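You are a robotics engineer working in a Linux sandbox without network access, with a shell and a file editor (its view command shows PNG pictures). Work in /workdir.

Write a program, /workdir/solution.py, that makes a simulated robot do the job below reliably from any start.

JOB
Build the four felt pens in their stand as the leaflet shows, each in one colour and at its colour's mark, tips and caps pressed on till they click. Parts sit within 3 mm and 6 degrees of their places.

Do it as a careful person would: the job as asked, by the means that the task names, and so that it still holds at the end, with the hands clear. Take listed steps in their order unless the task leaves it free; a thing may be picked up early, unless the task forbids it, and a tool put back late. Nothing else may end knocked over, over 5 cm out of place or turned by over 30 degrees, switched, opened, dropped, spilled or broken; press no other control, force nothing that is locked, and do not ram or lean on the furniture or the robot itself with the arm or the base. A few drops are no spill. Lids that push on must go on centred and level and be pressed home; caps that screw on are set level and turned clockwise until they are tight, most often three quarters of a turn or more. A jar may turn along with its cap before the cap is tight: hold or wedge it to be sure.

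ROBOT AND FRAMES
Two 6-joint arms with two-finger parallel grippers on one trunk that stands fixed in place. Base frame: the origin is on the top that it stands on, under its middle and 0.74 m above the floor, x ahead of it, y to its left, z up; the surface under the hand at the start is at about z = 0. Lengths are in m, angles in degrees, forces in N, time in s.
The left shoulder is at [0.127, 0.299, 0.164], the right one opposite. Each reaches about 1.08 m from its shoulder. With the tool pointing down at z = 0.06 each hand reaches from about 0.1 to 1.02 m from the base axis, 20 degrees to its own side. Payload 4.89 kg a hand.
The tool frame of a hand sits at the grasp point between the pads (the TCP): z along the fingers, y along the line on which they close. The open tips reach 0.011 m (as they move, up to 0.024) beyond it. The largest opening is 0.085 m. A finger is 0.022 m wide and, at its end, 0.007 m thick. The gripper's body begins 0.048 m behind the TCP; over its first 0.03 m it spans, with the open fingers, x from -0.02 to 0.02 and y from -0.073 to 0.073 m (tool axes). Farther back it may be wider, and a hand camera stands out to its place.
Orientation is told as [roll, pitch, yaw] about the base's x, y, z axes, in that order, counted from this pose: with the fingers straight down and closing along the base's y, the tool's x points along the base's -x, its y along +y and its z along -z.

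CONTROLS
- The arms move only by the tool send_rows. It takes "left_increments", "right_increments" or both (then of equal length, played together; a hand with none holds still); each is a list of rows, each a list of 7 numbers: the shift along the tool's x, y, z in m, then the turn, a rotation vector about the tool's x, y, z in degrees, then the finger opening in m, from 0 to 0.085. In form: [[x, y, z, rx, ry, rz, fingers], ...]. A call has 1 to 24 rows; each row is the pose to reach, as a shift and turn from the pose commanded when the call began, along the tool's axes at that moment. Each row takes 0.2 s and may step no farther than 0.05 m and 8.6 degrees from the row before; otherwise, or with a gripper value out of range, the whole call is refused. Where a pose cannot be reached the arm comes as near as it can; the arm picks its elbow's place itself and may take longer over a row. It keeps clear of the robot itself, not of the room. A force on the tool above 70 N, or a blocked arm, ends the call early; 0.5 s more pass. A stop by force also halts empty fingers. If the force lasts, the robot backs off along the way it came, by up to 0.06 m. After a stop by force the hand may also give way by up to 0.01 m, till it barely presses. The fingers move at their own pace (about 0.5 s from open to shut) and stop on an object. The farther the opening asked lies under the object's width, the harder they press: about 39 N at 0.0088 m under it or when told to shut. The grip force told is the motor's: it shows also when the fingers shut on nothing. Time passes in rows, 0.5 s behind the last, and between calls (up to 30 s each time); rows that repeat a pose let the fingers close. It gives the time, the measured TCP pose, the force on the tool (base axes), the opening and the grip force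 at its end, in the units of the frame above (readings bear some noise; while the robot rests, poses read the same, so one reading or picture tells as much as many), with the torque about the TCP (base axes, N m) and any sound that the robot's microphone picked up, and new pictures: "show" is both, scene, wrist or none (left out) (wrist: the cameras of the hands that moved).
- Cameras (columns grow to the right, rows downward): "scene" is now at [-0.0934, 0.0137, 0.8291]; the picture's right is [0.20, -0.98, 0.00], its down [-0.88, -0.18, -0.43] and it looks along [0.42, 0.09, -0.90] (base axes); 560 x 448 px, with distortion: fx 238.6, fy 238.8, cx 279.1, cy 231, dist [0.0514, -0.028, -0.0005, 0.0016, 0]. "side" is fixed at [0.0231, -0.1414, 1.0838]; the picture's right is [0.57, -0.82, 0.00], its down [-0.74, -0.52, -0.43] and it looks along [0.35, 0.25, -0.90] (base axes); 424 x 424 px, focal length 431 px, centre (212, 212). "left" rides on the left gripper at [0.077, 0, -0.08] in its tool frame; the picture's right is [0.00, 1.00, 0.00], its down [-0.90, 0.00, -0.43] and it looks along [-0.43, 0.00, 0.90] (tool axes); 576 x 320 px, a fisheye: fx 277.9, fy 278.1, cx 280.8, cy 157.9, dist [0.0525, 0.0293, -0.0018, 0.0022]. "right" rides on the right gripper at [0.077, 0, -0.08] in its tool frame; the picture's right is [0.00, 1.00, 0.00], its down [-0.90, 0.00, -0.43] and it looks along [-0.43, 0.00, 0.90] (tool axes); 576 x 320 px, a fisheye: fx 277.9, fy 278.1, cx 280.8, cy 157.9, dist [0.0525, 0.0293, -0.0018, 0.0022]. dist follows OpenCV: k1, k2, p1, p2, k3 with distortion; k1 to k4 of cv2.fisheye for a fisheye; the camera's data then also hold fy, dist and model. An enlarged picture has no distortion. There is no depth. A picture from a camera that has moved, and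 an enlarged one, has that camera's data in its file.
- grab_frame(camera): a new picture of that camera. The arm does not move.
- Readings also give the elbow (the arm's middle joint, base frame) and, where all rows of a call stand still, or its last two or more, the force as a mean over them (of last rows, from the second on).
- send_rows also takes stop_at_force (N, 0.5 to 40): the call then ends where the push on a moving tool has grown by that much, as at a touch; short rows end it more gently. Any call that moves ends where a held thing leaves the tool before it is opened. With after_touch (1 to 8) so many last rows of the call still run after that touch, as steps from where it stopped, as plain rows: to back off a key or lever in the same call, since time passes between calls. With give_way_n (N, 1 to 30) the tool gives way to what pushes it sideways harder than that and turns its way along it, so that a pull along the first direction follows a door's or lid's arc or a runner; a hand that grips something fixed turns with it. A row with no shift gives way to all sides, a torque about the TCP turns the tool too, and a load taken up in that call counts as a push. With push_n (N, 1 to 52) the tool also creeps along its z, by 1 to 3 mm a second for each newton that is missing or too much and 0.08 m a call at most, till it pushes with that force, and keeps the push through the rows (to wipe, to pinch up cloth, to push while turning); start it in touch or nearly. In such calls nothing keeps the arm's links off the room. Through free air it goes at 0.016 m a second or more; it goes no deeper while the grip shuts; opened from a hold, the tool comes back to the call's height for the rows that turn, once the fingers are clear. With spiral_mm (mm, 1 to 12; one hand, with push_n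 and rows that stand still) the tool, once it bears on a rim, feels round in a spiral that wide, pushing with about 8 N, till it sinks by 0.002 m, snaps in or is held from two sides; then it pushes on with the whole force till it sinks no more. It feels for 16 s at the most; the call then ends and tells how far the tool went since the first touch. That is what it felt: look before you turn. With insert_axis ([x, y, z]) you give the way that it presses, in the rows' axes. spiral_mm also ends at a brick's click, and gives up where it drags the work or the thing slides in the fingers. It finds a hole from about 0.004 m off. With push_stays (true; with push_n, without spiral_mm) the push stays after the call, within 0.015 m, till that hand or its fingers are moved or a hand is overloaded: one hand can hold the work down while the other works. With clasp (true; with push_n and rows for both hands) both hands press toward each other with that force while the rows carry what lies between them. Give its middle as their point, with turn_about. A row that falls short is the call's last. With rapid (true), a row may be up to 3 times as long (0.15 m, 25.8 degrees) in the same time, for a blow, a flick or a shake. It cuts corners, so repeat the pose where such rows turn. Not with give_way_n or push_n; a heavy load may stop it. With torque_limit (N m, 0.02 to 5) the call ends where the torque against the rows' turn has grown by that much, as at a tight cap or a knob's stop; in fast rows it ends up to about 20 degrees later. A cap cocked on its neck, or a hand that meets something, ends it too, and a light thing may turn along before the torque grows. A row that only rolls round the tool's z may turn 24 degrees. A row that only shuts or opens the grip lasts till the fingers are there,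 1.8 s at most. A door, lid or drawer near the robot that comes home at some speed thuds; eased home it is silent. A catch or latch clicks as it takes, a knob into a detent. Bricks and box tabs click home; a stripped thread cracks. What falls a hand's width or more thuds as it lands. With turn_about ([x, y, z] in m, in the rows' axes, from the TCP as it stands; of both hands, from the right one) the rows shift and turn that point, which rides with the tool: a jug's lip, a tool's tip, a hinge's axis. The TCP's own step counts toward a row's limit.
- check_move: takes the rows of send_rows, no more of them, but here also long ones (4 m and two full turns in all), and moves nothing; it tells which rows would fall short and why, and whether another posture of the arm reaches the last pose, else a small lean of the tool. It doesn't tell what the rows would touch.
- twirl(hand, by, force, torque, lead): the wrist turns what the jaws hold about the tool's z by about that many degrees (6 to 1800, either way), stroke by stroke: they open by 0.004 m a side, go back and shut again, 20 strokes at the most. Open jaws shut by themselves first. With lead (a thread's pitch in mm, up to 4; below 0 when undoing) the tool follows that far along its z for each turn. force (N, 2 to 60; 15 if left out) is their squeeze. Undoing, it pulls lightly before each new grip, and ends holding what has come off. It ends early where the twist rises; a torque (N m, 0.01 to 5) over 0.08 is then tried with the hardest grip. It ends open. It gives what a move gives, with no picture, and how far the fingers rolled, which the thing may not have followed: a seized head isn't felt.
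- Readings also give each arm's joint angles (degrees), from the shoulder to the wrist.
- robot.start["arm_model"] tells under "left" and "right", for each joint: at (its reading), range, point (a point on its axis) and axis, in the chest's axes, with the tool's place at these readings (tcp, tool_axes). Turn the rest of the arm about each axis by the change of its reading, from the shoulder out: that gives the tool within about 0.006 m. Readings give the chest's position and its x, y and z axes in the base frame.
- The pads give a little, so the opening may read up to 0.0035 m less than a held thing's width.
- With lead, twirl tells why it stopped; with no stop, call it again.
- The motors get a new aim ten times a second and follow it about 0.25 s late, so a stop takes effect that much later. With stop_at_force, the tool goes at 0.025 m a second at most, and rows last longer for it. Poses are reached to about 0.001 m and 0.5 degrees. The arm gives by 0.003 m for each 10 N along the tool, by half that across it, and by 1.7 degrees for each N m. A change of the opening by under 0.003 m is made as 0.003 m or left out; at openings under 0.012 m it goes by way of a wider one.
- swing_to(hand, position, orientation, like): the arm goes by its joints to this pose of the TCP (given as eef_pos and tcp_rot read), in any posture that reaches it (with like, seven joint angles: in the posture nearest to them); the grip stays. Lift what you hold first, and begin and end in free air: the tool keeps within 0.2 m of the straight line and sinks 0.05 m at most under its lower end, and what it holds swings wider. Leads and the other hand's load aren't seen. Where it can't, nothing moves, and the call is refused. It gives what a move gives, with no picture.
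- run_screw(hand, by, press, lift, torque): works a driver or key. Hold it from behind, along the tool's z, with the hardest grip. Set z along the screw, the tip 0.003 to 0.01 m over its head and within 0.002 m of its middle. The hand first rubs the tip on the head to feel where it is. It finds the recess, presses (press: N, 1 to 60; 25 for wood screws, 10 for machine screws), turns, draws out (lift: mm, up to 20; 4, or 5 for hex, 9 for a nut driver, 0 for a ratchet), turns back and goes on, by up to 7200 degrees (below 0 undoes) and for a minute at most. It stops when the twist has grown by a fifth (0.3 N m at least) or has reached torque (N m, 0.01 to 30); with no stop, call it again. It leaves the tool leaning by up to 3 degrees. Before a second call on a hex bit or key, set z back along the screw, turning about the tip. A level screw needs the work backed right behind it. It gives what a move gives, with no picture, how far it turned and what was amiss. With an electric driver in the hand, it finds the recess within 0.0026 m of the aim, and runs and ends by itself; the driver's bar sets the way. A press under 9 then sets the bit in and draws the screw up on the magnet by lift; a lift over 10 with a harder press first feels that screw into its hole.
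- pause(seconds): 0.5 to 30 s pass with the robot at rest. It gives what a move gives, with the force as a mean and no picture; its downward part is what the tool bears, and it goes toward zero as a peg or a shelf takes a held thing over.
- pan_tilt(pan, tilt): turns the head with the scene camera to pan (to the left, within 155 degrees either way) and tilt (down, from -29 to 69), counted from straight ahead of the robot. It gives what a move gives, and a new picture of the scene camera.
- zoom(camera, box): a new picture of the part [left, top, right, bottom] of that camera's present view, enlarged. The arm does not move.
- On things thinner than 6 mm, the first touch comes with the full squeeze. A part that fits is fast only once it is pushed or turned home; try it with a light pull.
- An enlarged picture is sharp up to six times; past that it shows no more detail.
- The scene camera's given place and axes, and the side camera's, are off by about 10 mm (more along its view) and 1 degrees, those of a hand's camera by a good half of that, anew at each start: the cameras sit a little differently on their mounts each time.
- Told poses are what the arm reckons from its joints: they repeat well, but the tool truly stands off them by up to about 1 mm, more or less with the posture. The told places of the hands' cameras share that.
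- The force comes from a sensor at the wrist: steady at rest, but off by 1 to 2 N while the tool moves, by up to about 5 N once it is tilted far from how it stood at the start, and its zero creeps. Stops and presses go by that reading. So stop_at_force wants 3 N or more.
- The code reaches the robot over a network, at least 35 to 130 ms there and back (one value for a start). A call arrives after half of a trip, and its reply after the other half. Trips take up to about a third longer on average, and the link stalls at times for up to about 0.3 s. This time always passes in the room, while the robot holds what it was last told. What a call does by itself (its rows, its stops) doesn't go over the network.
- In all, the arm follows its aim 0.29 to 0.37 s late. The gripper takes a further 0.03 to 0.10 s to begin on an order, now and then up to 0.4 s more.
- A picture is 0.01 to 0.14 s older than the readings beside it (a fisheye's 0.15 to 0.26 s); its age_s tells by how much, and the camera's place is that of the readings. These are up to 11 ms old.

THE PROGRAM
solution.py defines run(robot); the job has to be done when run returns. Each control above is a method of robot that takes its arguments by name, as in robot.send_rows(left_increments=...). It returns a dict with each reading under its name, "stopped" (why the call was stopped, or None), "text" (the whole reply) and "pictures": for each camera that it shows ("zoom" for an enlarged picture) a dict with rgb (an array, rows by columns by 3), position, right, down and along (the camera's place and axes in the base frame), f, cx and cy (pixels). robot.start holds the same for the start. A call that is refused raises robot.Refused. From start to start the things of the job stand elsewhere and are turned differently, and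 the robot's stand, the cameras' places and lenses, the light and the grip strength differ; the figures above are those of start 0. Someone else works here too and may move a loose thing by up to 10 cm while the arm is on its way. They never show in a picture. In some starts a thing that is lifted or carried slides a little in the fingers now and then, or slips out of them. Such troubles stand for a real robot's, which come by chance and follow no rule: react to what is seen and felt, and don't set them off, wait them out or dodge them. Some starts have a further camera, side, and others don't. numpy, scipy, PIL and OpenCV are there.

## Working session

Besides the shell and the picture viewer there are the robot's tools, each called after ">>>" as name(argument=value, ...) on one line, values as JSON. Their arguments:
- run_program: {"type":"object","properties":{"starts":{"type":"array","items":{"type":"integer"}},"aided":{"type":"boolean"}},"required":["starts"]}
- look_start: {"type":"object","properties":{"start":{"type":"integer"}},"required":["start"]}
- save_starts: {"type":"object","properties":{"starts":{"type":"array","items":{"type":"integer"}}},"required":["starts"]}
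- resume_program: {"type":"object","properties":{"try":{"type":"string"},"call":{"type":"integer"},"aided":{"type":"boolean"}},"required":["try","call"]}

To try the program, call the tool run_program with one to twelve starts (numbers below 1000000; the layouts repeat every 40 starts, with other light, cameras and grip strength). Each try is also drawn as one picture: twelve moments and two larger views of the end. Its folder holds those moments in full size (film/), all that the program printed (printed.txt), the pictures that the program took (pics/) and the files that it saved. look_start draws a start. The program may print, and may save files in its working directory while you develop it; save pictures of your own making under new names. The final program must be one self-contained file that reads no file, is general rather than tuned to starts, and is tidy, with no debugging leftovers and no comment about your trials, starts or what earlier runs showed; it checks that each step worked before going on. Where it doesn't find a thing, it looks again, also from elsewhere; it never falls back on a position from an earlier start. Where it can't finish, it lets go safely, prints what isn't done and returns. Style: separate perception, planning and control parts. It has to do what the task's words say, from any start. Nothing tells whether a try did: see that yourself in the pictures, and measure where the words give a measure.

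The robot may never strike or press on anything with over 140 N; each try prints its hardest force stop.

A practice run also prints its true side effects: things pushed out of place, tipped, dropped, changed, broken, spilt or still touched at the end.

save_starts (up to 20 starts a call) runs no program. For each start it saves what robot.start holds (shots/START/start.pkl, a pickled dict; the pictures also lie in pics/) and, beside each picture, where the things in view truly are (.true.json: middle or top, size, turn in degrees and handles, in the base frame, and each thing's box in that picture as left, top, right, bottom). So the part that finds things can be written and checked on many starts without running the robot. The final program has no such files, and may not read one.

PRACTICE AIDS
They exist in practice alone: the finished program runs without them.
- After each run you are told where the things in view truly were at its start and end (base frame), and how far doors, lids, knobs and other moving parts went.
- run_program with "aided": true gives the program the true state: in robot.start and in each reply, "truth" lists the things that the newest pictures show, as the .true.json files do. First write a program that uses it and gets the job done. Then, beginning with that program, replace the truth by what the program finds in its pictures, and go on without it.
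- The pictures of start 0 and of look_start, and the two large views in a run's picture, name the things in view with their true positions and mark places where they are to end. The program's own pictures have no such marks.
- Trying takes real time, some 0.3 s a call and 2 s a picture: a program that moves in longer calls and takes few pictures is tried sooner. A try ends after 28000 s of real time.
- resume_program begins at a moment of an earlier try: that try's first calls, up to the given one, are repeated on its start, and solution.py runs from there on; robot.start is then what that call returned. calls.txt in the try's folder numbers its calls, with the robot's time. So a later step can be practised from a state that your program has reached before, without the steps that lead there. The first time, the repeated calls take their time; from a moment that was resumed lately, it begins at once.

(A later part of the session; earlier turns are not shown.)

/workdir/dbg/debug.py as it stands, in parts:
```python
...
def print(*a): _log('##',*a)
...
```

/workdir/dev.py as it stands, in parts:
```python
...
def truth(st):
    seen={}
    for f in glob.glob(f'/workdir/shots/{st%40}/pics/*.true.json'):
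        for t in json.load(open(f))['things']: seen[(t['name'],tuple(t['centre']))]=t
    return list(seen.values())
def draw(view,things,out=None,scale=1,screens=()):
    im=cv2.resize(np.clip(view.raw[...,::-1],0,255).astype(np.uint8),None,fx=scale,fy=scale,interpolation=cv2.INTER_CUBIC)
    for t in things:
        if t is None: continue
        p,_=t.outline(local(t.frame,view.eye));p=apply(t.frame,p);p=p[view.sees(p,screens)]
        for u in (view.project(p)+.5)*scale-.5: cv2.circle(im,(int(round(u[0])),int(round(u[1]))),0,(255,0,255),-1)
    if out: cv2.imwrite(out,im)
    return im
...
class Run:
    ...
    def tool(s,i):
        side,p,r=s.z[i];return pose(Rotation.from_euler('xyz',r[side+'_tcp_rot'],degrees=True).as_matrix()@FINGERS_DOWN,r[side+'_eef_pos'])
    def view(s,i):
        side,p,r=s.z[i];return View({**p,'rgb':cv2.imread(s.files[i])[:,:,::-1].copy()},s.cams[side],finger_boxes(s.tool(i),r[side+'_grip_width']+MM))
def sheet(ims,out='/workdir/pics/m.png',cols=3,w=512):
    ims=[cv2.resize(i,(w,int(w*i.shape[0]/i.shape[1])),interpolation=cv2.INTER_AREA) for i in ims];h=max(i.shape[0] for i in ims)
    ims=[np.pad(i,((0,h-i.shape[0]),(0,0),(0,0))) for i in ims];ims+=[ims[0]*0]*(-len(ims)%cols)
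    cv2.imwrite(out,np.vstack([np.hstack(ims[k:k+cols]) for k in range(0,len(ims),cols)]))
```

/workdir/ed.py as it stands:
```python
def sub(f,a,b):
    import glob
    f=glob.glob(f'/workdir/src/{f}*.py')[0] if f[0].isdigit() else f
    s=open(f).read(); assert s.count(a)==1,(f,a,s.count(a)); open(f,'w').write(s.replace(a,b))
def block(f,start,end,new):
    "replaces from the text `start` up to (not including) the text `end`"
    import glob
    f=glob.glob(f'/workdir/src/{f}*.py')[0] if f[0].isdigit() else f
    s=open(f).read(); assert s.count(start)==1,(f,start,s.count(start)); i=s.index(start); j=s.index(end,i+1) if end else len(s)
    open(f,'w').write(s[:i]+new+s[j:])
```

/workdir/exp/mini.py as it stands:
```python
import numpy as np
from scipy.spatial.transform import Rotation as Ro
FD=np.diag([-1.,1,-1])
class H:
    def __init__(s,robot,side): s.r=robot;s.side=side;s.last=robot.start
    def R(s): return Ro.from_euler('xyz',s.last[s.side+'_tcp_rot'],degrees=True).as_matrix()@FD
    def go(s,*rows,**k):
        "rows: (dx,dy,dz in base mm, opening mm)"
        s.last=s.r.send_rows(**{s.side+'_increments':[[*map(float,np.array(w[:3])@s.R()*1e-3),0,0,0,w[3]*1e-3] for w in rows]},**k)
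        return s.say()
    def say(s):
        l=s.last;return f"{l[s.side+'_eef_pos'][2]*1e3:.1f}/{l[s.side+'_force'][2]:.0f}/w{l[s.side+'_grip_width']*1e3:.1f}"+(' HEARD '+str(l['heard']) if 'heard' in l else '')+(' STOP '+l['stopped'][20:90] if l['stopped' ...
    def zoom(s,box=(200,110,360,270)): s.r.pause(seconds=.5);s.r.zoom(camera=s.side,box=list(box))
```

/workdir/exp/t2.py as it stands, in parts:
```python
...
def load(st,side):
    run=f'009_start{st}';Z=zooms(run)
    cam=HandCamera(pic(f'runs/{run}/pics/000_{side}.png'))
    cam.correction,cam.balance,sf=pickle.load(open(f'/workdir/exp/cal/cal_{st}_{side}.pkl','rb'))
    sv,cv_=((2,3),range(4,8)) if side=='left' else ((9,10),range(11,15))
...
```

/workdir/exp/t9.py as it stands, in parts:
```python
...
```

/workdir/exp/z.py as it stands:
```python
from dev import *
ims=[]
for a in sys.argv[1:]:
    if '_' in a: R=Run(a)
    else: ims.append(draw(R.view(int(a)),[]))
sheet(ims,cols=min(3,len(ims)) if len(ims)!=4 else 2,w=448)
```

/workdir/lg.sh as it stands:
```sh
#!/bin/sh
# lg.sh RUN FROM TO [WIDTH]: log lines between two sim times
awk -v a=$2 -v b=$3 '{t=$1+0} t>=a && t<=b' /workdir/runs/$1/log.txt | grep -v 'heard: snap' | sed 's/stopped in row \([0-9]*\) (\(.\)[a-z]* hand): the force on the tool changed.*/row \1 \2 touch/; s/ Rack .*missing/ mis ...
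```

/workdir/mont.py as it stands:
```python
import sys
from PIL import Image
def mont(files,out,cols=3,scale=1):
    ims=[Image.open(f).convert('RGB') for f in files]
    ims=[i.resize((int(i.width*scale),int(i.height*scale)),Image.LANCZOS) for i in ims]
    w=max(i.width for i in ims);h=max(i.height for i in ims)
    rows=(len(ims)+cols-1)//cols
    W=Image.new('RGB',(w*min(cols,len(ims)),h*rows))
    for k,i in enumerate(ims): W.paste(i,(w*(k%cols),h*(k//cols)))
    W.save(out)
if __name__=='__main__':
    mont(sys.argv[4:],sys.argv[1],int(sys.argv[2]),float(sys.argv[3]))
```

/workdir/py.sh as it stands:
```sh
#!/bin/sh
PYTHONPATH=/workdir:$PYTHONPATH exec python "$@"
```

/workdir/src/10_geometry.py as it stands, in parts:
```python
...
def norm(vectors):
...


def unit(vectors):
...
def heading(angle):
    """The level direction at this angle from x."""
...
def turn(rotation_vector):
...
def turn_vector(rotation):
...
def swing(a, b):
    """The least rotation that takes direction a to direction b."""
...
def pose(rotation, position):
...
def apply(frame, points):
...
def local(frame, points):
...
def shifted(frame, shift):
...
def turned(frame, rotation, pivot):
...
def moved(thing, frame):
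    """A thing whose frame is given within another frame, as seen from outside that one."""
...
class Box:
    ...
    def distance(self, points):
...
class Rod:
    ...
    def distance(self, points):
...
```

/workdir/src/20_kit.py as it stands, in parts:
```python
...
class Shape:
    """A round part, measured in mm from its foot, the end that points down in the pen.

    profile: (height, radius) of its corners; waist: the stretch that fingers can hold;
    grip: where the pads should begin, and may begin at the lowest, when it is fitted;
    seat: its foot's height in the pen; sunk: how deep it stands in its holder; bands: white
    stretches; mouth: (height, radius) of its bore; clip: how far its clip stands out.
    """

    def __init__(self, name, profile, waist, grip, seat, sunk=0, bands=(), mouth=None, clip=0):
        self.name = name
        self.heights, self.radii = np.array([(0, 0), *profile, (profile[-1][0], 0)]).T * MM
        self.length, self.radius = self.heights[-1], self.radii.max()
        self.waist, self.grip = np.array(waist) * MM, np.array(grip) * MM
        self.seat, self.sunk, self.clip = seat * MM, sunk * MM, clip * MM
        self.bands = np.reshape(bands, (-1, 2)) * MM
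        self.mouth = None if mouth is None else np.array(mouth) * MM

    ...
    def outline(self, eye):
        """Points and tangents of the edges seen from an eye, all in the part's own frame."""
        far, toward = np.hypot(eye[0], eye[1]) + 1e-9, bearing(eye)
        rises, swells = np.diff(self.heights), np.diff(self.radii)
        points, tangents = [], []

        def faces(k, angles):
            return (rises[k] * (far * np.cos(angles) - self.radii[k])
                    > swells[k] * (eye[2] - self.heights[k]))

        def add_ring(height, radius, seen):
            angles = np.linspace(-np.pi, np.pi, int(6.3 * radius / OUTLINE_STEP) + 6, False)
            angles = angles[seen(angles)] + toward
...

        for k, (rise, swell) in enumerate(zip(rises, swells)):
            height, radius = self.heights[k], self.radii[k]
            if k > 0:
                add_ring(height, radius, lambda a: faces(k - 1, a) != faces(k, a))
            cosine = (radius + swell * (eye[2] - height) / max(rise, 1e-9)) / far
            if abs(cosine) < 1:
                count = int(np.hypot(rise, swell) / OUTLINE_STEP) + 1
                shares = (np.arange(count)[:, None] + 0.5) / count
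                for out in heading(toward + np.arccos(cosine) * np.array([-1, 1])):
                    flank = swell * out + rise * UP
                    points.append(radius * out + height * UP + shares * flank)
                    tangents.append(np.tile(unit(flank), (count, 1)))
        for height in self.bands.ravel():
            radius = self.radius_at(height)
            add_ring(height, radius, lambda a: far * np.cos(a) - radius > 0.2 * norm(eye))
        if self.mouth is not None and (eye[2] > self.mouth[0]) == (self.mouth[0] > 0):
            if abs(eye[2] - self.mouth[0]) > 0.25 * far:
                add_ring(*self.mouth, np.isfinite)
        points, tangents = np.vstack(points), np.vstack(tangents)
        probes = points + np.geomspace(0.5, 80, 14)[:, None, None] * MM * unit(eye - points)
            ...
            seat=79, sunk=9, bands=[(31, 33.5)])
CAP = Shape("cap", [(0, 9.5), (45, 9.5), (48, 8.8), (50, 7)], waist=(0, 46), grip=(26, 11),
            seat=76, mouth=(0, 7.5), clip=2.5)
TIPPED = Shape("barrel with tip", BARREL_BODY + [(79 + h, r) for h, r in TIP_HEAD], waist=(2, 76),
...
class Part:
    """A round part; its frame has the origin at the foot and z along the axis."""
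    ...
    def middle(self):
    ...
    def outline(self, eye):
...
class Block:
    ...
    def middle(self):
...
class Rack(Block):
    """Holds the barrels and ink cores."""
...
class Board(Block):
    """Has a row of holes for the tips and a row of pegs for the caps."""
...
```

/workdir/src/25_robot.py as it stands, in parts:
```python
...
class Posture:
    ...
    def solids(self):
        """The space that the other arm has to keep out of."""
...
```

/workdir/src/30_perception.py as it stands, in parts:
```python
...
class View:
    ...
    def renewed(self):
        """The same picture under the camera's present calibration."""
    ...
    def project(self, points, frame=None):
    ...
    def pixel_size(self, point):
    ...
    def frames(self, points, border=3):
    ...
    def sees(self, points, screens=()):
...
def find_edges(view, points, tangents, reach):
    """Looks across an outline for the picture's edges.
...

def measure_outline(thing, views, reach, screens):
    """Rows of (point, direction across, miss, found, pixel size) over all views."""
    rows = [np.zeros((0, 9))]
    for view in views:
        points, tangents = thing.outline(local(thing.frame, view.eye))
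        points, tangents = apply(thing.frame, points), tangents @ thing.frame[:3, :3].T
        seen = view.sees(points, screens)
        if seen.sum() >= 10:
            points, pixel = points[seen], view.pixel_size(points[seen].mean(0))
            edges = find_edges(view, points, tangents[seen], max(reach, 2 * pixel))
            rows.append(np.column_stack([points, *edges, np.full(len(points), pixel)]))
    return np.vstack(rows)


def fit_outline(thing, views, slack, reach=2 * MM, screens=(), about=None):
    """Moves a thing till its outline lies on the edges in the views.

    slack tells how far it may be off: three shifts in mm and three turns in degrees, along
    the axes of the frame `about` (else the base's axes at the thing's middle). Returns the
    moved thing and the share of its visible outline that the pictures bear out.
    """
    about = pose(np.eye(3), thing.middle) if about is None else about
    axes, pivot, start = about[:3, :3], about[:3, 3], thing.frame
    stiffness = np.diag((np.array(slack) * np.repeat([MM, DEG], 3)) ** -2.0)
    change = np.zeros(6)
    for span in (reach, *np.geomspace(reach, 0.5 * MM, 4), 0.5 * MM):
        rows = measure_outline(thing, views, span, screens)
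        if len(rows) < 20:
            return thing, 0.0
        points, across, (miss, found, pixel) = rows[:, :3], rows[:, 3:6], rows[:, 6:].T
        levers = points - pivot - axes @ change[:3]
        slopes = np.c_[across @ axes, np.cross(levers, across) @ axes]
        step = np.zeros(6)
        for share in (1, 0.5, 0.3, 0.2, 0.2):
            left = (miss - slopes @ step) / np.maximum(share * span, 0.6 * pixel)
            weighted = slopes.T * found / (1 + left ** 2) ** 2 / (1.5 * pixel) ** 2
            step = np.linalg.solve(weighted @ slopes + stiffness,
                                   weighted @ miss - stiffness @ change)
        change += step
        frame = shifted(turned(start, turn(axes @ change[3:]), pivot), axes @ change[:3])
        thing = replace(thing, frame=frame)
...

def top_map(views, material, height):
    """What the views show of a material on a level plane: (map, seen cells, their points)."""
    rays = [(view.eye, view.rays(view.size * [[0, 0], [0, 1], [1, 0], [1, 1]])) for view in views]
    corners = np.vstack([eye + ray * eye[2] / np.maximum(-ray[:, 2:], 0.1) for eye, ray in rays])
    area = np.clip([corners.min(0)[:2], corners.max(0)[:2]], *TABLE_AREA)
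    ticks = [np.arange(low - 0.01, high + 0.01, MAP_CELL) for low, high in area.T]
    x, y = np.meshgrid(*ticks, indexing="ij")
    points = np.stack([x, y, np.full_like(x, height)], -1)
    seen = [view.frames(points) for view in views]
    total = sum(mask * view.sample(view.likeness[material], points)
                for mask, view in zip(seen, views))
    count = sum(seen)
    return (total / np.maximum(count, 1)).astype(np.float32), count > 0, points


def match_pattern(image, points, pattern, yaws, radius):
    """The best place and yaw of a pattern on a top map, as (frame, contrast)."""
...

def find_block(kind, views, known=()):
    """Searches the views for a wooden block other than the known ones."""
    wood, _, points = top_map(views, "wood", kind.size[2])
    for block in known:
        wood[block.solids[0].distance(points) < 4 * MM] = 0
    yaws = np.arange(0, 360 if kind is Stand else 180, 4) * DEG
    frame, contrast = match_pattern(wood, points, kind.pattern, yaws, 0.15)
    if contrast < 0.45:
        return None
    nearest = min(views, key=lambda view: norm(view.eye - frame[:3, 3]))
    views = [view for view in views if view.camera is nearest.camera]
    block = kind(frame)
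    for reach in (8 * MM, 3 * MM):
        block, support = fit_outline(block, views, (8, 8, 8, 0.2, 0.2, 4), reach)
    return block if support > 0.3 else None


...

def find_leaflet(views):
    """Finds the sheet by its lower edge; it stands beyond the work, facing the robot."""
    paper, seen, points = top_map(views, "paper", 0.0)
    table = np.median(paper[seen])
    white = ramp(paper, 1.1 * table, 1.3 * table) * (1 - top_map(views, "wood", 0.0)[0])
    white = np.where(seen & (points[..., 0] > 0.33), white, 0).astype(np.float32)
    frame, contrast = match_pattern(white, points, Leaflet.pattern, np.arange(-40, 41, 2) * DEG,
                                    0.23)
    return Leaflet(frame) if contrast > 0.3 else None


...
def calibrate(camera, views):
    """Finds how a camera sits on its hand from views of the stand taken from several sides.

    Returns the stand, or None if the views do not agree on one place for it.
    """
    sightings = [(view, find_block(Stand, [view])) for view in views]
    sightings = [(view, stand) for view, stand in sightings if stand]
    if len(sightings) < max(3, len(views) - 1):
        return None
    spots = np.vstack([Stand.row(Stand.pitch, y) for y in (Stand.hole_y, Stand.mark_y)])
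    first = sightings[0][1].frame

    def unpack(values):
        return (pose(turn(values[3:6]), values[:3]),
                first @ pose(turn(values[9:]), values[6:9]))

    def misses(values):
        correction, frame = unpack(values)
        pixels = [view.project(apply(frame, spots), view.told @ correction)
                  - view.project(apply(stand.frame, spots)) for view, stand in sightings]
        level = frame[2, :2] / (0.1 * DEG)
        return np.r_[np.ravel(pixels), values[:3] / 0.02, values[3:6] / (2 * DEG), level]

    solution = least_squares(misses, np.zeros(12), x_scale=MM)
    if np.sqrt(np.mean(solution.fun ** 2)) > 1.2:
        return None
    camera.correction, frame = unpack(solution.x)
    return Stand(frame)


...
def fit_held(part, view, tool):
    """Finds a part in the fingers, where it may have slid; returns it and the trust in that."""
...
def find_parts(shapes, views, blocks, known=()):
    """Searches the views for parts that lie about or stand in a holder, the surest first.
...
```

```bash
cd /workdir
cat exp/mini.py - > solution.py <<'E'
def run(robot):
    h=H(robot,'right');o=[]
    o.append(h.go((0,0,-1.5,0),(0,0,-1.5,0),(0,0,-1.5,0)));h.zoom()
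    o.append(h.go((0,0,0,16.5),(0,0,0,16.5)));h.zoom()
    robot.pause(seconds=10);h.zoom()
    o.append(h.go((0,0,6,16.5),(0,0,12.5,16.5),(0,0,12.5,16.5)));h.zoom()
    o.append(h.go((0,0,0,0),(0,0,0,0)));h.zoom()
    for i in range(22):
        o.append(h.go((0,0,-1.5,0),(0,0,-1.5,0)))
        if h.last['right_force'][2]>45 or h.last['right_grip_width']<.001: break
    h.zoom();print(' '.join(o))
E
```

```text
(no output)
```

>>> resume_program(try="014_start0", call=303)

```text
start 0: the program ran to its end; ended at 507 s after 18 calls; force stops 0; side effects: none; picture: runs/017_start0/film.png
truly, at the start (base frame, m): pen stand middle [0.282, 0.122, 0.015], turned -77.0 degrees; felt pen barrel middle [0.343, 0.342, 0.048], turned -88.0 degrees; ink core middle [0.277, 0.395, 0.039], turned -88.0 degrees; felt pen barrel middle [0.338, 0.454, 0.048], turned -88.0 degrees; ink core middle [0.282, 0.283, 0.039], turned -88.0 degrees; felt pen barrel middle [0.346, 0.286, 0.048], turned -88.0 degrees; ink core middle [0.274, 0.451, 0.039], turned -88.0 degrees; felt pen barrel middle [0.341, 0.398, 0.048], turned -88.0 degrees; ink core middle [0.279, 0.339, 0.039], turned -88.0 degrees; felt pen tip middle [0.226, -0.283, 0.007], turned -79.0 degrees; felt pen cap middle [0.376, -0.11, 0.025], turned 20.0 degrees; felt pen tip middle [0.197, -0.196, 0.007], turned 169.0 degrees; felt pen cap middle [0.338, -0.048, 0.025], turned -97.0 degrees; felt pen tip middle [0.201, -0.162, 0.007], turned 19.0 degrees; felt pen cap middle [0.315, -0.219, 0.025], turned -108.0 degrees; felt pen tip middle [0.182, -0.064, 0.007], turned 115.0 degrees
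truly, at the end (base frame, m): pen stand middle [0.282, 0.122, 0.015], turned -77.0 degrees; felt pen barrel middle [0.273, 0.2, 0.048], turned -60.0 degrees; felt pen barrel middle [0.284, 0.149, 0.048], turned -37.0 degrees; felt pen barrel middle [0.296, 0.098, 0.048], turned -57.0 degrees; felt pen barrel middle [0.307, 0.048, 0.048], turned -42.0 degrees; felt pen tip middle [0.226, -0.283, 0.007], turned -79.0 degrees; felt pen cap middle [0.376, -0.11, 0.025], turned 20.0 degrees; felt pen tip middle [0.468, 0.261, 0.007], turned -43.0 degrees; felt pen cap middle [0.338, -0.048, 0.025], turned -97.0 degrees; felt pen tip middle [0.201, -0.162, 0.007], turned 19.0 degrees; felt pen cap middle [0.315, -0.219, 0.025], turned -108.0 degrees; felt pen cap middle [0.356, -0.292, 0.01], turned 84.0 degrees; barrel block middle [0.311, 0.369, 0.011], turned -88.0 degrees; tip block middle [0.315, -0.155, 0.014], turned -90.0 degrees; pen leaflet middle [0.601, 0.109, 0.133], turned -85.0 degrees; yellow t-shirt middle [0.232, 0.684, 0.035], its own corners (two of the hem, then the upper outer ends) [[0.207, 0.744, 0.001], [0.254, 0.693, 0.001], [0.22, 0.58, 0.002], [0.192, 0.66, 0.001]], the middle of its top edge [0.211, 0.668, 0.077], 17% lying open
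118.9/-0/w13.3 118.9/0/w16.7 131.7/-1/w16.7 131.6/-1/w0.0 130.7/-1/w0.0
```

```bash
cd /workdir && python mont.py pics/m.png 3 0.6 $(ls runs/017_start0/pics/*zoom.png | sort -V | tail -6)
```

```text
(no output)
```

View /workdir/pics/m.png

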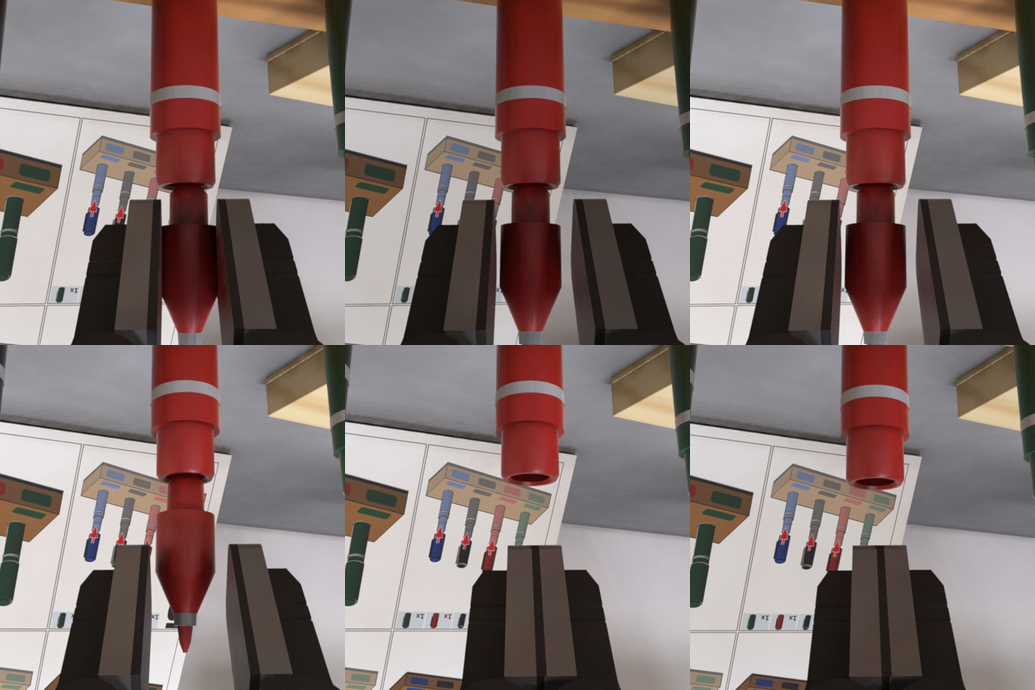

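```bash
cd /workdir
./lg.sh 014_start5 1490 1525; ./lg.sh 014_start5 110 122 | cut -c1-150; cat > exp/t11.py <<'E'
from dev import *
R=Run('014_start5');ims=[]
for z,foot,ax,seat in ((46,[8.4,.7,30.4],[-.82,0,-.57],[265.6,41.1,81.7]),):
    v=R.view(z);T=R.tool(z)
    tip=moved(Part(TIP,'',pose(swing(UP,unit(ax)),np.array(foot)*MM)),T);tip,t=fit_held(tip,v,T)
    b=Part(BARREL,'',pose(np.eye(3),np.array(seat)*MM-.079*UP));b2,s=fit_outline(b,[v],(2,2,2,.5,.5,1),2*MM,tip.solids)
    print(tip.at(0)*1e3,b.top*1e3,b2.top*1e3,s,v.eye*1e3,T[:3,3]*1e3)
    ims.append(draw(v,[tip,b],scale=2)[200:1000,380:780])
R=Run('014_start12')
for i in range(343,349):
    n,kw,r=R.rec[i-1];w=kw.get('right_increments')
    print(i,n,w and (len(w),np.array(w[-1][:3])*1e3),*((np.array(r['right_eef_pos'])*1e3,r['right_tcp_rot'],r['right_force'],r['right_joint angles']) if 'right_eef_pos' in r else ()))
print(R.rec[346][2]['text'].split('head pan')[1])
ims.append(cv2.resize(draw(R.view(46),[]),(800,800)))
cv2.imwrite('pics/m.png',np.hstack(ims))
E
./py.sh exp/t11.py
```

```text
1494s c925 z169   confirm right blue tip [-0.4 0.4 1.9] 0.97 tilt 0 open [16.5]
1502s c929 z169 pick True right blue tip w [13.2] [-0.3 -0.1 35.6][0.00 0.00 -1.00]
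1510s c934 z170   held 0.82 foot [-0.2 0.7 0.5] tilt [0.2 -0.2 0.0]
1510s c934 z170   seat [366.6 71.0 82.5] stand 0.74 [-0.1 0.0 -0.2] pen 0.62 [0.2 -0.0 0.1]
1524s c946 z170   press True 11.3/2 10.3/4 9.4/5 8.9/7 8.2/9 7.3/11 7.0/13 3.7/11 3.8/4
1524s c946 z170 insert True blue tip off [0.5 -1.0 2.3] F [-1.0 0.5 4.5]
118s c86 z19 calib 6 [292.4 41.9 29.6] [0.8 4.1 -7.6] [0.42 -0.14 -0.24]
118s c86 z19   seen gre-cap:0.88 red-ink:0.87 bla-ink:0.83 blu-ink:0.83 gre-ink:0.81 red-cap:0.80 blu-tip:0.79 red-bar:0.76 blu-bar:0.75 bla-tip:0.75 
118s c86 z19   seen red-tip:0.91 blu-cap:0.90 gre-cap:0.90 gre-tip:0.82 blu-tip:0.81 red-cap:0.81 bla-tip:0.79 bla-cap:0.71
118s c86 z19 stock Stand [293.4 42.4 -0.5] 15.4 missing []
[265.3  41.5 111.4] [265.6  41.1  90.7] [265.6  41.5  90.5] 0.6899283040820816 [261.1 -92.2 122.8] [266.1  21.5 135.7]
343 send_rows (14, array([21.3,  0. , 60.8])) [ 262.7 -330.5   62.2] [0.0, -19.6, -161.6] [0.5, 0.5, -1.0] [-4.0, -17.5, 0.0, 146.7, 111.0, 97.3, 158.8]
344 pause None [ 262.8 -330.5   62.3] [0.0, -19.6, -161.6] [0.6, 1.0, -0.8] [-4.0, -17.5, 0.0, 146.7, 111.0, 97.3, 158.8]
345 zoom None
346 send_rows (4, array([ 4.7, -0.6, 12.6])) [ 262.4 -329.6   49.5] [0.0, -19.1, -162.1] [0.5, 0.3, -0.3] [-4.0, -15.7, 0.0, 148.2, 114.6, 97.0, 159.2]
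347 send_rows (8, array([ 7. ,  0. , 19.8])) [ 262.4 -329.5   42.1] [0.0, -19.1, -162.1] [1.3, 0.4, 0.2] [-4.0, -14.5, 0.0, 148.9, 116.5, 97.0, 159.2]
348 pause None [ 262.3 -329.5   42.1] [0.0, -19.1, -162.1] [0.9, 0.3, -0.3] [-4.0, -14.5, 0.0, 148.9, 116.5, 97.0, 159.2]
, tilt: [6.6, 67.4]
stopped in row 5 (right hand): the force on the tool changed by as much as was asked; the commanded pose now lies on the row's line, as far along as the tool got
```

View /workdir/pics/m.png

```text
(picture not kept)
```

```bash
cd /workdir && grep -h stock runs/014_start12/log.txt | cut -d' ' -f3,9-30 | head -4; for s in 2 5; do grep -h stock runs/014_start$s/log.txt | cut -d' ' -f3,9-30 | head -2; done; ./py.sh exp/z.py 014_start12 2 3 4 5 6 7
```

```text
z19 -153.9 Rack [252.0 324.1 0.3] 82.4 Leaflet [453.9 0.2 0.0] 8.0 missing ['blue tip', 'black tip', 'blue cap', 'black cap']
z54 -153.8 Rack [251.6 323.8 -0.1] 82.4 Leaflet [456.1 -15.0 0.0] 8.0 missing ['blue tip', 'blue cap']
z65 -153.8 Rack [251.5 323.7 -0.1] 82.3 Leaflet [454.7 -6.3 0.0] 8.0 missing ['blue tip', 'blue cap']
z76 -153.8 Rack [251.6 323.9 0.1] 82.3 Board [265.1 -205.8 -0.3] -90.0 Leaflet [455.1 -7.3 0.0] 8.0 missing []
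z15 9.3 Rack [308.0 388.4 -0.7] 86.9 Board [345.0 -667.1 -8.7] -0.8 Leaflet [499.5 115.2 0.0] -6.0 missing ['blue cap']
z60 9.5 Rack [307.8 388.4 -0.9] 86.8 Board [344.1 -669.3 -14.5] -0.8 Leaflet [499.0 113.0 0.0] -6.0 missing []
z19 15.4 Rack [306.2 318.8 -0.5] 93.6 Board [315.5 -204.5 -0.7] -90.0 Leaflet [516.6 115.9 0.0] 2.0 missing []
z57 15.4 Rack [305.9 318.7 -0.7] 93.6 Board [315.4 -204.5 -0.5] -90.0 Leaflet [516.8 120.3 0.0] 2.0 missing []
```

View /workdir/pics/m.png

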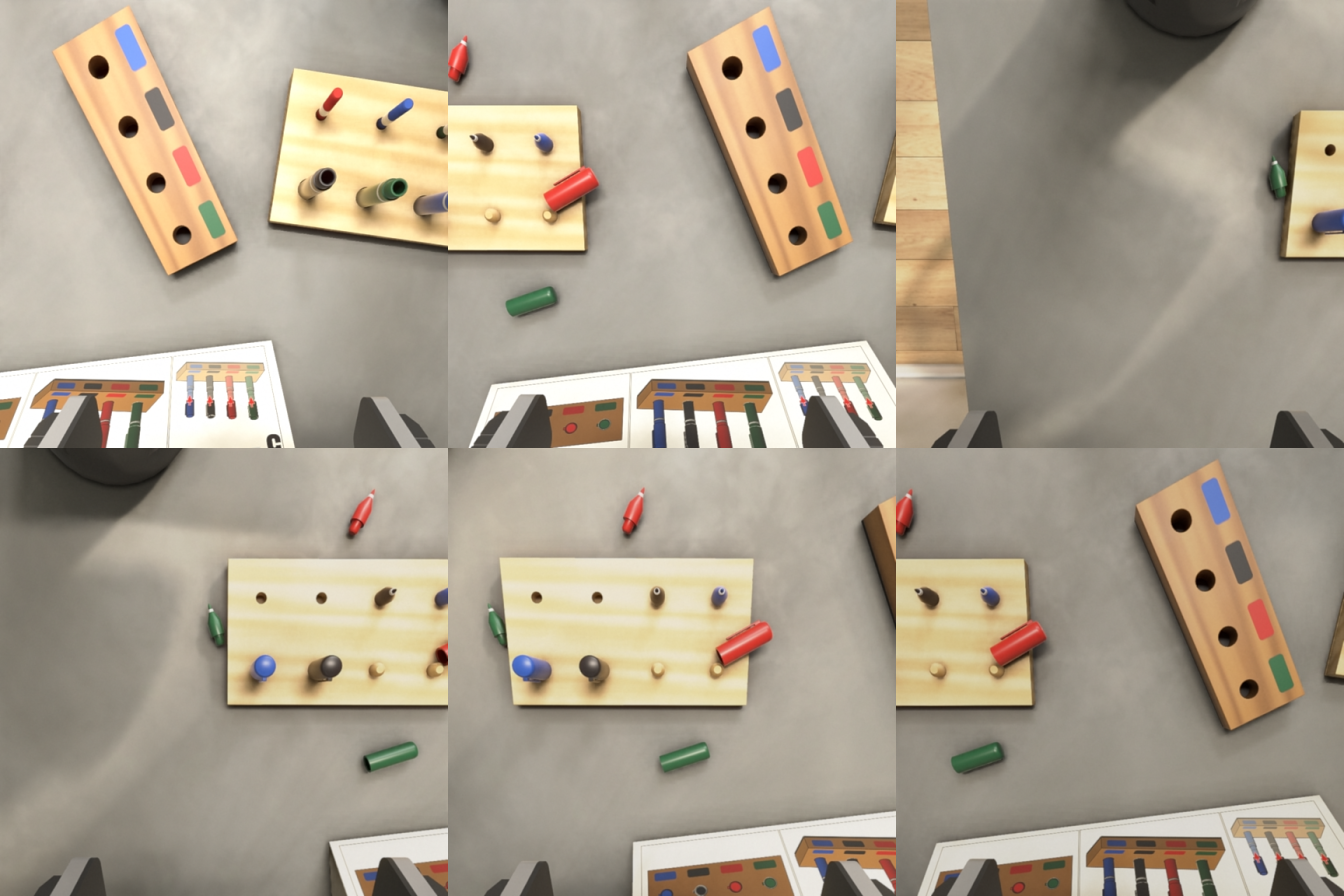

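```bash
cd /workdir && cat > exp/t12.py <<'E'
from dev import *
np.set_printoptions(precision=2)
for run in ('014_start2',):
  R=Run(run)
  for side in ('left','right'):
    fr=lambda r:pose(Rotation.from_euler('xyz',r[side+'_tcp_rot'],degrees=True).as_matrix()@FINGERS_DOWN,r[side+'_eef_pos'])
    cmd=fr(R.start);E=[];k=0
    for i,(n,kw,r) in enumerate(R.rec,1):
        if isinstance(r,str) or 't' not in r: continue
        rows=kw.get(side+'_increments')
        if n=='send_rows' and rows:
            w=np.array(rows[-1]);cmd=cmd@pose(turn(w[3:6]*DEG),w[:3]);k+=1
            if r['stopped']: cmd=fr(r);k=0
        if n=='pause' and R.rec[i][0]=='zoom' and R.rec[i][1]['camera']==side: E.append((k,*(fr(r)-cmd)[:3,3]*1e3,*turn_vector(fr(r)[:3,:3]@cmd[:3,:3].T)/DEG))
    E=np.array(E)
    for lo,hi in((0,10),(10,40),(40,1e3)):
        m=(E[:,0]>=lo)&(E[:,0]<hi);print(side,lo,m.sum(),E[m,1:].mean(0),E[m,1:].std(0))
    print(E[:8])
print(R.start['arm_model']['right']['range'])
E
./py.sh exp/t12.py; python - <<'E'
import json,glob
for s in (5,10,14):
  seen=set()
  for f in glob.glob(f'/workdir/shots/{s}/pics/*.true.json'):
   for t in json.load(open(f))['things']:
    if ('cap' in t['name'] or 'block' in t['name']) and str(t['centre']) not in seen: seen.add(str(t['centre']));print(s,t['name'],t['centre'],t['yaw'],t['tilt'])
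E
```

```text
left 0 9 [ 0.18  0.22 -0.02  0.1  -0.07 -0.01] [0.21 0.28 0.32 0.12 0.11 0.11]
left 10 8 [0.17 0.26 0.07 0.08 0.04 0.02] [0.23 0.32 0.49 0.11 0.08 0.13]
left 40 175 [ 0.53 -0.66 -0.1   0.19 -0.02  0.18] [0.7  0.32 0.86 0.13 0.13 0.14]
[[ 2.    0.42  0.2   0.36  0.1  -0.1  -0.02]
 [ 3.   -0.03  0.3   0.15  0.2  -0.2  -0.04]
 [ 4.   -0.03 -0.   -0.14  0.1  -0.3  -0.02]
 [ 5.    0.13  0.2  -0.15 -0.2   0.   -0.16]
 [ 7.    0.56  0.08 -0.47  0.2   0.    0.06]
 [ 8.    0.41 -0.07 -0.15  0.2  -0.1   0.16]
 [ 9.    0.15  0.89 -0.36  0.1   0.1   0.13]
 [10.    0.28  0.38 -0.56  0.1   0.1   0.13]]
right 0 8 [ 0.37 -0.08 -0.11 -0.03 -0.05  0.03] [0.19 0.36 0.31 0.13 0.11 0.14]
right 10 7 [ 0.97 -0.33 -0.5  -0.01 -0.14 -0.02] [0.54 0.27 0.47 0.09 0.09 0.17]
right 40 244 [ 1.11 -0.44 -0.82 -0.01 -0.14 -0.22] [0.88 0.37 0.61 0.13 0.12 0.14]
[[ 2.    0.62  0.1   0.56 -0.    0.1  -0.  ]
 [ 3.    0.53  0.2  -0.38  0.1  -0.1   0.08]
 [ 4.    0.42 -0.4  -0.44  0.2  -0.3   0.16]
 [ 5.    0.49 -0.4   0.07 -0.19  0.    0.24]
 [ 6.    0.01 -0.31 -0.3   0.    0.   -0.2 ]
 [ 7.    0.14  0.16 -0.32 -0.19 -0.    0.14]
 [ 8.    0.33 -0.51 -0.16 -0.06 -0.06 -0.07]
 [13.    1.23 -0.12 -0.47  0.09 -0.13  0.02]]
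[[-170.0, 170.0], [-95.0, 112.0], [0.0, 0.0], [2.0, 164.0], [-66.0, 273.0], [-170.0, 170.0], [-175.0, 175.0]]
5 felt pen cap [0.31, -0.187, 0.025] -103.0 89
5 felt pen cap [0.421, -0.111, 0.008] 63.0 90
5 felt pen cap [0.319, -0.251, 0.025] 99.0 89
10 felt pen cap [0.354, -0.204, 0.024] 57.0 90
10 felt pen cap [0.431, -0.117, 0.008] -26.0 90
10 felt pen cap [0.387, -0.306, 0.022] 99.0 130
14 felt pen cap [0.327, -0.188, 0.025] 171.0 89
14 felt pen cap [0.392, -0.138, 0.018] 89.0 119
14 felt pen cap [0.355, -0.25, 0.025] 89.0 89
```

```bash
cd /workdir && ./py.sh - <<'E'
from ed import *
sub('20','''    stretches; mouth: (height, radius) of its bore; clip: how far its clip stands out.
    """

    def __init__(self, name, profile, waist, grip, seat, sunk=0, bands=(), mouth=None, clip=0):''','''    stretches; mouth: (height, radius) of its bore; clip: how far its clip stands out, and
    between which heights.
    """

    def __init__(self, name, profile, waist, grip, seat, sunk=0, bands=(), mouth=None,
                 clip=(0, 0, 0)):''')
sub('20','''        self.seat, self.sunk, self.clip = seat * MM, sunk * MM, clip * MM
''','''        self.seat, self.sunk = seat * MM, sunk * MM
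        self.clip, *self.clip_span = np.array(clip) * MM
''')
sub('20','''                shares = (np.arange(count)[:, None] + 0.5) / count
                for out in heading(toward + np.arccos(cosine) * np.array([-1, 1])):
                    flank = swell * out + rise * UP
                    points.append(radius * out + height * UP + shares * flank)
                    tangents.append(np.tile(unit(flank), (count, 1)))''','''                shares = (np.arange(count) + 0.5) / count
                shares = shares[np.searchsorted(self.clip_span, height + shares * rise) != 1]
                for out in heading(toward + np.arccos(cosine) * np.array([-1, 1])):
                    flank = swell * out + rise * UP
                    points.append(radius * out + height * UP + shares[:, None] * flank)
                    tangents.append(np.tile(unit(flank), (len(shares), 1)))''')
sub('20','''        """Points and tangents of the edges seen from an eye, all in the part's own frame."""''','''        """Points and tangents of the edges seen from an eye, all in the part's own frame.

        The flanks along a clip are left out, as it may stand out on either side.
        """''')
sub('20','''CAP = Shape("cap", [(0, 9.5), (45, 9.5), (48, 8.8), (50, 7)], waist=(0, 46), grip=(26, 11),
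            seat=76, mouth=(0, 7.5), clip=2.5)''','''CAP = Shape("cap", [(0, 9.25), (46, 9.25), (49, 8.2), (50, 6.2)], waist=(0, 46), grip=(26, 11),
            seat=76, mouth=(0, 7.4), clip=(2.7, 11, 45))''')
block('30','def measure_outline','def top_map','''def measure_outline(thing, views, reach, screens):
    """For each view that shows a thing: rows of (point, direction across, miss, found, pixel)."""
    for view in views:
        points, tangents = thing.outline(local(thing.frame, view.eye))
        points, tangents = apply(thing.frame, points), tangents @ thing.frame[:3, :3].T
        seen = view.sees(points, screens)
        if seen.sum() >= 10:
            points, pixel = points[seen], view.pixel_size(points[seen].mean(0))
            edges = find_edges(view, points, tangents[seen], max(reach, 2 * pixel))
            yield np.column_stack([points, *edges, np.full(len(points), pixel)])


def robust_step(slopes, miss, found, pixel, span, stiffness, change):
    """The further change that best explains the misses, with little heed to stray ones."""
    step = np.zeros_like(change)
    for share in (1, 0.5, 0.3, 0.2, 0.2):
        left = (miss - slopes @ step) / np.maximum(share * span, 0.6 * pixel)
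        weighted = slopes.T * found / (1 + left ** 2) ** 2 / (1.5 * pixel) ** 2
        step = np.linalg.solve(weighted @ slopes + stiffness, weighted @ miss - stiffness @ change)
    return step


def outline_support(thing, views, screens):
    """The share of a thing's visible outline that lies on edges; each view may be a bit off."""
    borne_out = [np.zeros(1)]
    for rows in measure_outline(thing, views, 0.6 * MM, screens):
        across, (miss, found, pixel) = rows[:, 3:6], rows[:, 6:].T
        shift = robust_step(across, miss, found, pixel, 0.6 * MM, np.eye(3) / (0.3 * MM) ** 2,
                            np.zeros(3))
        borne_out.append(found * (abs(miss - across @ shift) < np.maximum(0.3 * MM, 0.9 * pixel)))
    return float(np.concatenate(borne_out).mean())


def fit_outline(thing, views, slack, reach=2 * MM, screens=(), about=None):
    """Moves a thing till its outline lies on the edges in the views.

    slack tells how far it may be off: three shifts in mm and three turns in degrees, along
    the axes of the frame `about` (else the base's axes at the thing's middle). Returns the
    moved thing and the support for it, from 0 to 1.
    """
    about = pose(np.eye(3), thing.middle) if about is None else about
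    axes, pivot, start = about[:3, :3], about[:3, 3], thing.frame
    stiffness = np.diag((np.array(slack) * np.repeat([MM, DEG], 3)) ** -2.0)
    change = np.zeros(6)
    for span in (reach, *np.geomspace(reach, 0.5 * MM, 4)):
        rows = np.vstack([np.zeros((0, 9)), *measure_outline(thing, views, span, screens)])
        if len(rows) < 20:
            return thing, 0.0
        levers, across = rows[:, :3] - pivot - axes @ change[:3], rows[:, 3:6]
        slopes = np.c_[across @ axes, np.cross(levers, across) @ axes]
        change += robust_step(slopes, *rows[:, 6:].T, span, stiffness, change)
        frame = shifted(turned(start, turn(axes @ change[3:]), pivot), axes @ change[:3])
        thing = replace(thing, frame=frame)
    return thing, outline_support(thing, views, screens)


''')
block('30','def find_block(','def find_leaflet','''def find_blocks(kind, views, known=()):
    """Searches the views for wooden blocks of a kind, other than the known ones."""
    wood, seen, points = top_map(views, "wood", kind.size[2])
    wood[~seen] = 0.5
    yaws = np.arange(0, 360 if kind is Stand else 180, 4) * DEG
    known = list(known)
    for _ in range(5):
        for block in known:
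            wood[block.solids[0].distance(points * [1, 1, 0]) < 4 * MM] = 0
        frame, contrast = match_pattern(wood, points, kind.pattern, yaws, 0.15)
        if contrast < 0.4:
            return
        block = kind(frame)
        known.append(block)
        camera = min(views, key=lambda view: norm(view.eye - block.middle)).camera
        own_views = [view for view in views if view.camera is camera]
        for reach in (8 * MM, 3 * MM):
            block, support = fit_outline(block, own_views, (8, 8, 8, 0.2, 0.2, 4), reach)
        rim = apply(block.frame, block.outline(UP)[0])
        if support * np.mean(np.any([view.frames(rim) for view in views], axis=0)) > 0.4:
            yield block


def find_stand(views):
    return next(find_blocks(Stand, views), None)


def find_holders(views, stand):
    """The rack and the board, which look alike but for their height; None if not seen."""
    blocks = sorted(itertools.islice(find_blocks(Board, views, [stand]), 2),
                    key=lambda block: block.middle[2])
    rise, rack = Rack.size[2] - Board.size[2], None
    if len(blocks) == 2 or (blocks and blocks[0].frame[2, 3] > rise / 2):
        rack = Rack(shifted(blocks.pop().frame, -rise * UP))
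    return rack, blocks[0] if blocks else None


''')
sub('30','find_block(Stand, [view])','find_stand([view])')
E
cat > exp/t14.py <<'E'
from dev import *
ims=[]
for run,z0 in (('014_start0',0),('014_start2',0),('014_start12',0),('014_start5',0)):
    R=Run(run);V=[R.view(i) for i in range(z0,z0+8)];t0=time.time()
    stand=find_stand(V);rack,board=find_holders(V,stand)
    print(run,*[(type(b).__name__,b.frame[:3,3]*1e3,round(outline_support(b,V[:4] if b is rack else V[4:],()),2)) for b in (stand,rack,board)],round(time.time()-t0,1))
    for c in R.cams.values(): c.keep=c.correction;c.correction=np.eye(4)
    U=[v.renewed() for v in V];s=find_stand(U);print('   uncalibrated',s and outline_support(s,U[:4],()),[b and b.frame[:3,3]*1e3 for b in find_holders(U,stand)])
    T=truth(int(run.split('start')[1]));lf=find_leaflet(V)
    for W in (V[:4],V[4:]):
        out=[]
        for p,t in find_parts(STEPS,W,[stand,rack,board],stand.prints+lf.solids):
            d=min(norm(p.middle-x['centre']) for x in T if p.shape.name in x['name'])
            ok=d<.004 or str(p)=='blue cap'
            out.append(f"{'' if ok else '!'}{p.colour[:3]}-{p.shape.name[:3]}:{t:.2f}")
            if not ok and t>.52:
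                v=min(W,key=lambda v:norm(v.eye-p.middle));im=np.pad(draw(v,[p],scale=2),((120,120),(120,120),(0,0)));c=(v.project(p.middle)*2).astype(int)
                im=im[c[1]:c[1]+240,c[0]:c[0]+240].copy();cv2.putText(im,out[-1],(2,14),0,.5,(0,0,255));ims.append(im)
        print('  ',*out)
sheet(ims[:18],cols=6,w=240)
E
./py.sh exp/t14.py; sed -i '/rows=measure_outline/,/m=fl/d' exp/t9.py; sed -i 's/^sheet.*//' exp/t9.py; ./py.sh exp/t9.py
```

```text
014_start0 ('Stand', array([283.2, 122.8,  -0.8]), 0.95) ('Rack', array([311.1, 369.5,  -0.7]), 0.99) ('Board', array([ 315.2, -154.6,    0. ]), 0.9) 2.3
   uncalibrated 0.998468606431853 [array([317.3, 369. ,   0.4]), array([ 317.9, -152.3,    2.9])]
   red-cap:0.97 bla-tip:0.92 gre-ink:0.91 blu-tip:0.90 gre-cap:0.90 bla-ink:0.88 red-tip:0.87 blu-bar:0.87 red-bar:0.87 bla-bar:0.84 red-ink:0.82 gre-bar:0.81 blu-ink:0.81 !bla-ink:0.79 !bla-ink:0.59 !bla-tip:0.49 !bla-tip:0.47 !bla-ink:0.47
   red-cap:0.96 blu-cap:0.95 gre-cap:0.93 bla-cap:0.87 red-tip:0.86 bla-tip:0.84 blu-tip:0.83 !bla-ink:0.82 !bla-ink:0.77 gre-tip:0.52
014_start2 ('Stand', array([336.5, 178.5,   0.1]), 0.28) ('Rack', array([308.1, 388.4,  -0.7]), 0.98) ('Board', array([ 313.1, -155.3,   -2.5]), 0.75) 2.3
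   uncalibrated 0.9975093399750934 [array([ 310.4, -154.9,    8.3]), array([307.3, 392.2,   1.3])]
   bla-cap:0.97 red-cap:0.95 red-tip:0.93 gre-cap:0.92 gre-ink:0.89 blu-bar:0.88 blu-ink:0.83 bla-ink:0.82 blu-tip:0.82 bla-bar:0.81 red-ink:0.80 gre-bar:0.79 red-bar:0.73 bla-tip:0.53 !bla-cap:0.49 !bla-ink:0.48 !bla-tip:0.45
   blu-cap:0.73 gre-tip:0.68 bla-tip:0.65 blu-tip:0.64 red-tip:0.64 red-cap:0.64 bla-cap:0.61
014_start12 ('Stand', array([241.9,  90.7,  -0.3]), 1.0) ('Rack', array([252. , 324.1,   0.3]), 1.0) ('Board', array([ 265. , -205.8,   -0.1]), 0.97) 2.4
   uncalibrated 0.9679389312977099 [array([ 265.9, -201. ,   -6.7]), array([247.5, 327.9,  -1.1])]
   red-cap:0.94 gre-cap:0.86 bla-tip:0.82 bla-ink:0.81 !blu-ink:0.80 red-ink:0.78 !gre-ink:0.77 !bla-ink:0.73 blu-bar:0.73 !bla-ink:0.73 red-bar:0.73 red-tip:0.73 blu-tip:0.72 gre-bar:0.72 !red-cap:0.70 bla-bar:0.69
   bla-cap:0.93 red-tip:0.87 blu-cap:0.85 red-cap:0.82 bla-tip:0.80 blu-tip:0.72 gre-tip:0.71 !bla-ink:0.56 !bla-ink:0.54 !bla-ink:0.53 !bla-ink:0.51 !bla-ink:0.50 gre-cap:0.45
014_start5 ('Stand', array([293.4,  42.5,  -0.5]), 1.0) ('Rack', array([306.2, 318.8,  -0.6]), 1.0) ('Board', array([ 315.4, -204.5,   -0.7]), 0.96) 2.4
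   uncalibrated 0.976491862567812 [array([307.1, 319.3,  -8.6]), array([ 315.1, -206.7,   -6.6])]
   red-cap:0.93 red-ink:0.86 bla-ink:0.84 blu-ink:0.82 gre-ink:0.82 blu-tip:0.80 gre-cap:0.77 blu-bar:0.77 red-bar:0.75 bla-tip:0.75 gre-bar:0.74 bla-bar:0.70 !red-ink:0.57 !bla-bar:0.49 !bla-tip:0.48
   blu-cap:0.97 red-cap:0.95 bla-cap:0.94 red-tip:0.90 gre-cap:0.90 gre-tip:0.81 blu-tip:0.81 bla-tip:0.78 !bla-cap:0.47
014_start2 0.6589472017365117 [325.3 -70.6  25.7] [-51.9 -85.5   1.3]
014_start2 0.6536126364431073 [325.3 -70.6  25.8] [-51.9 -85.5   1.3] [77.7]
014_start12 0.6871788459978286 [273.3 -97.4  25.6] [-47.3  88.1   0.6]
014_start12 0.6980302201334838 [273.3 -97.4  25.6] [-47.3  88.1   0.7] [81.8]
014_start0 0.7285387543356343 [338.4 -47.   25.5] [-99.1  13.3   2.2]
014_start0 0.739405990482136 [338.4 -47.   25.5] [-99.1  13.3   2.2] [81.5]
```

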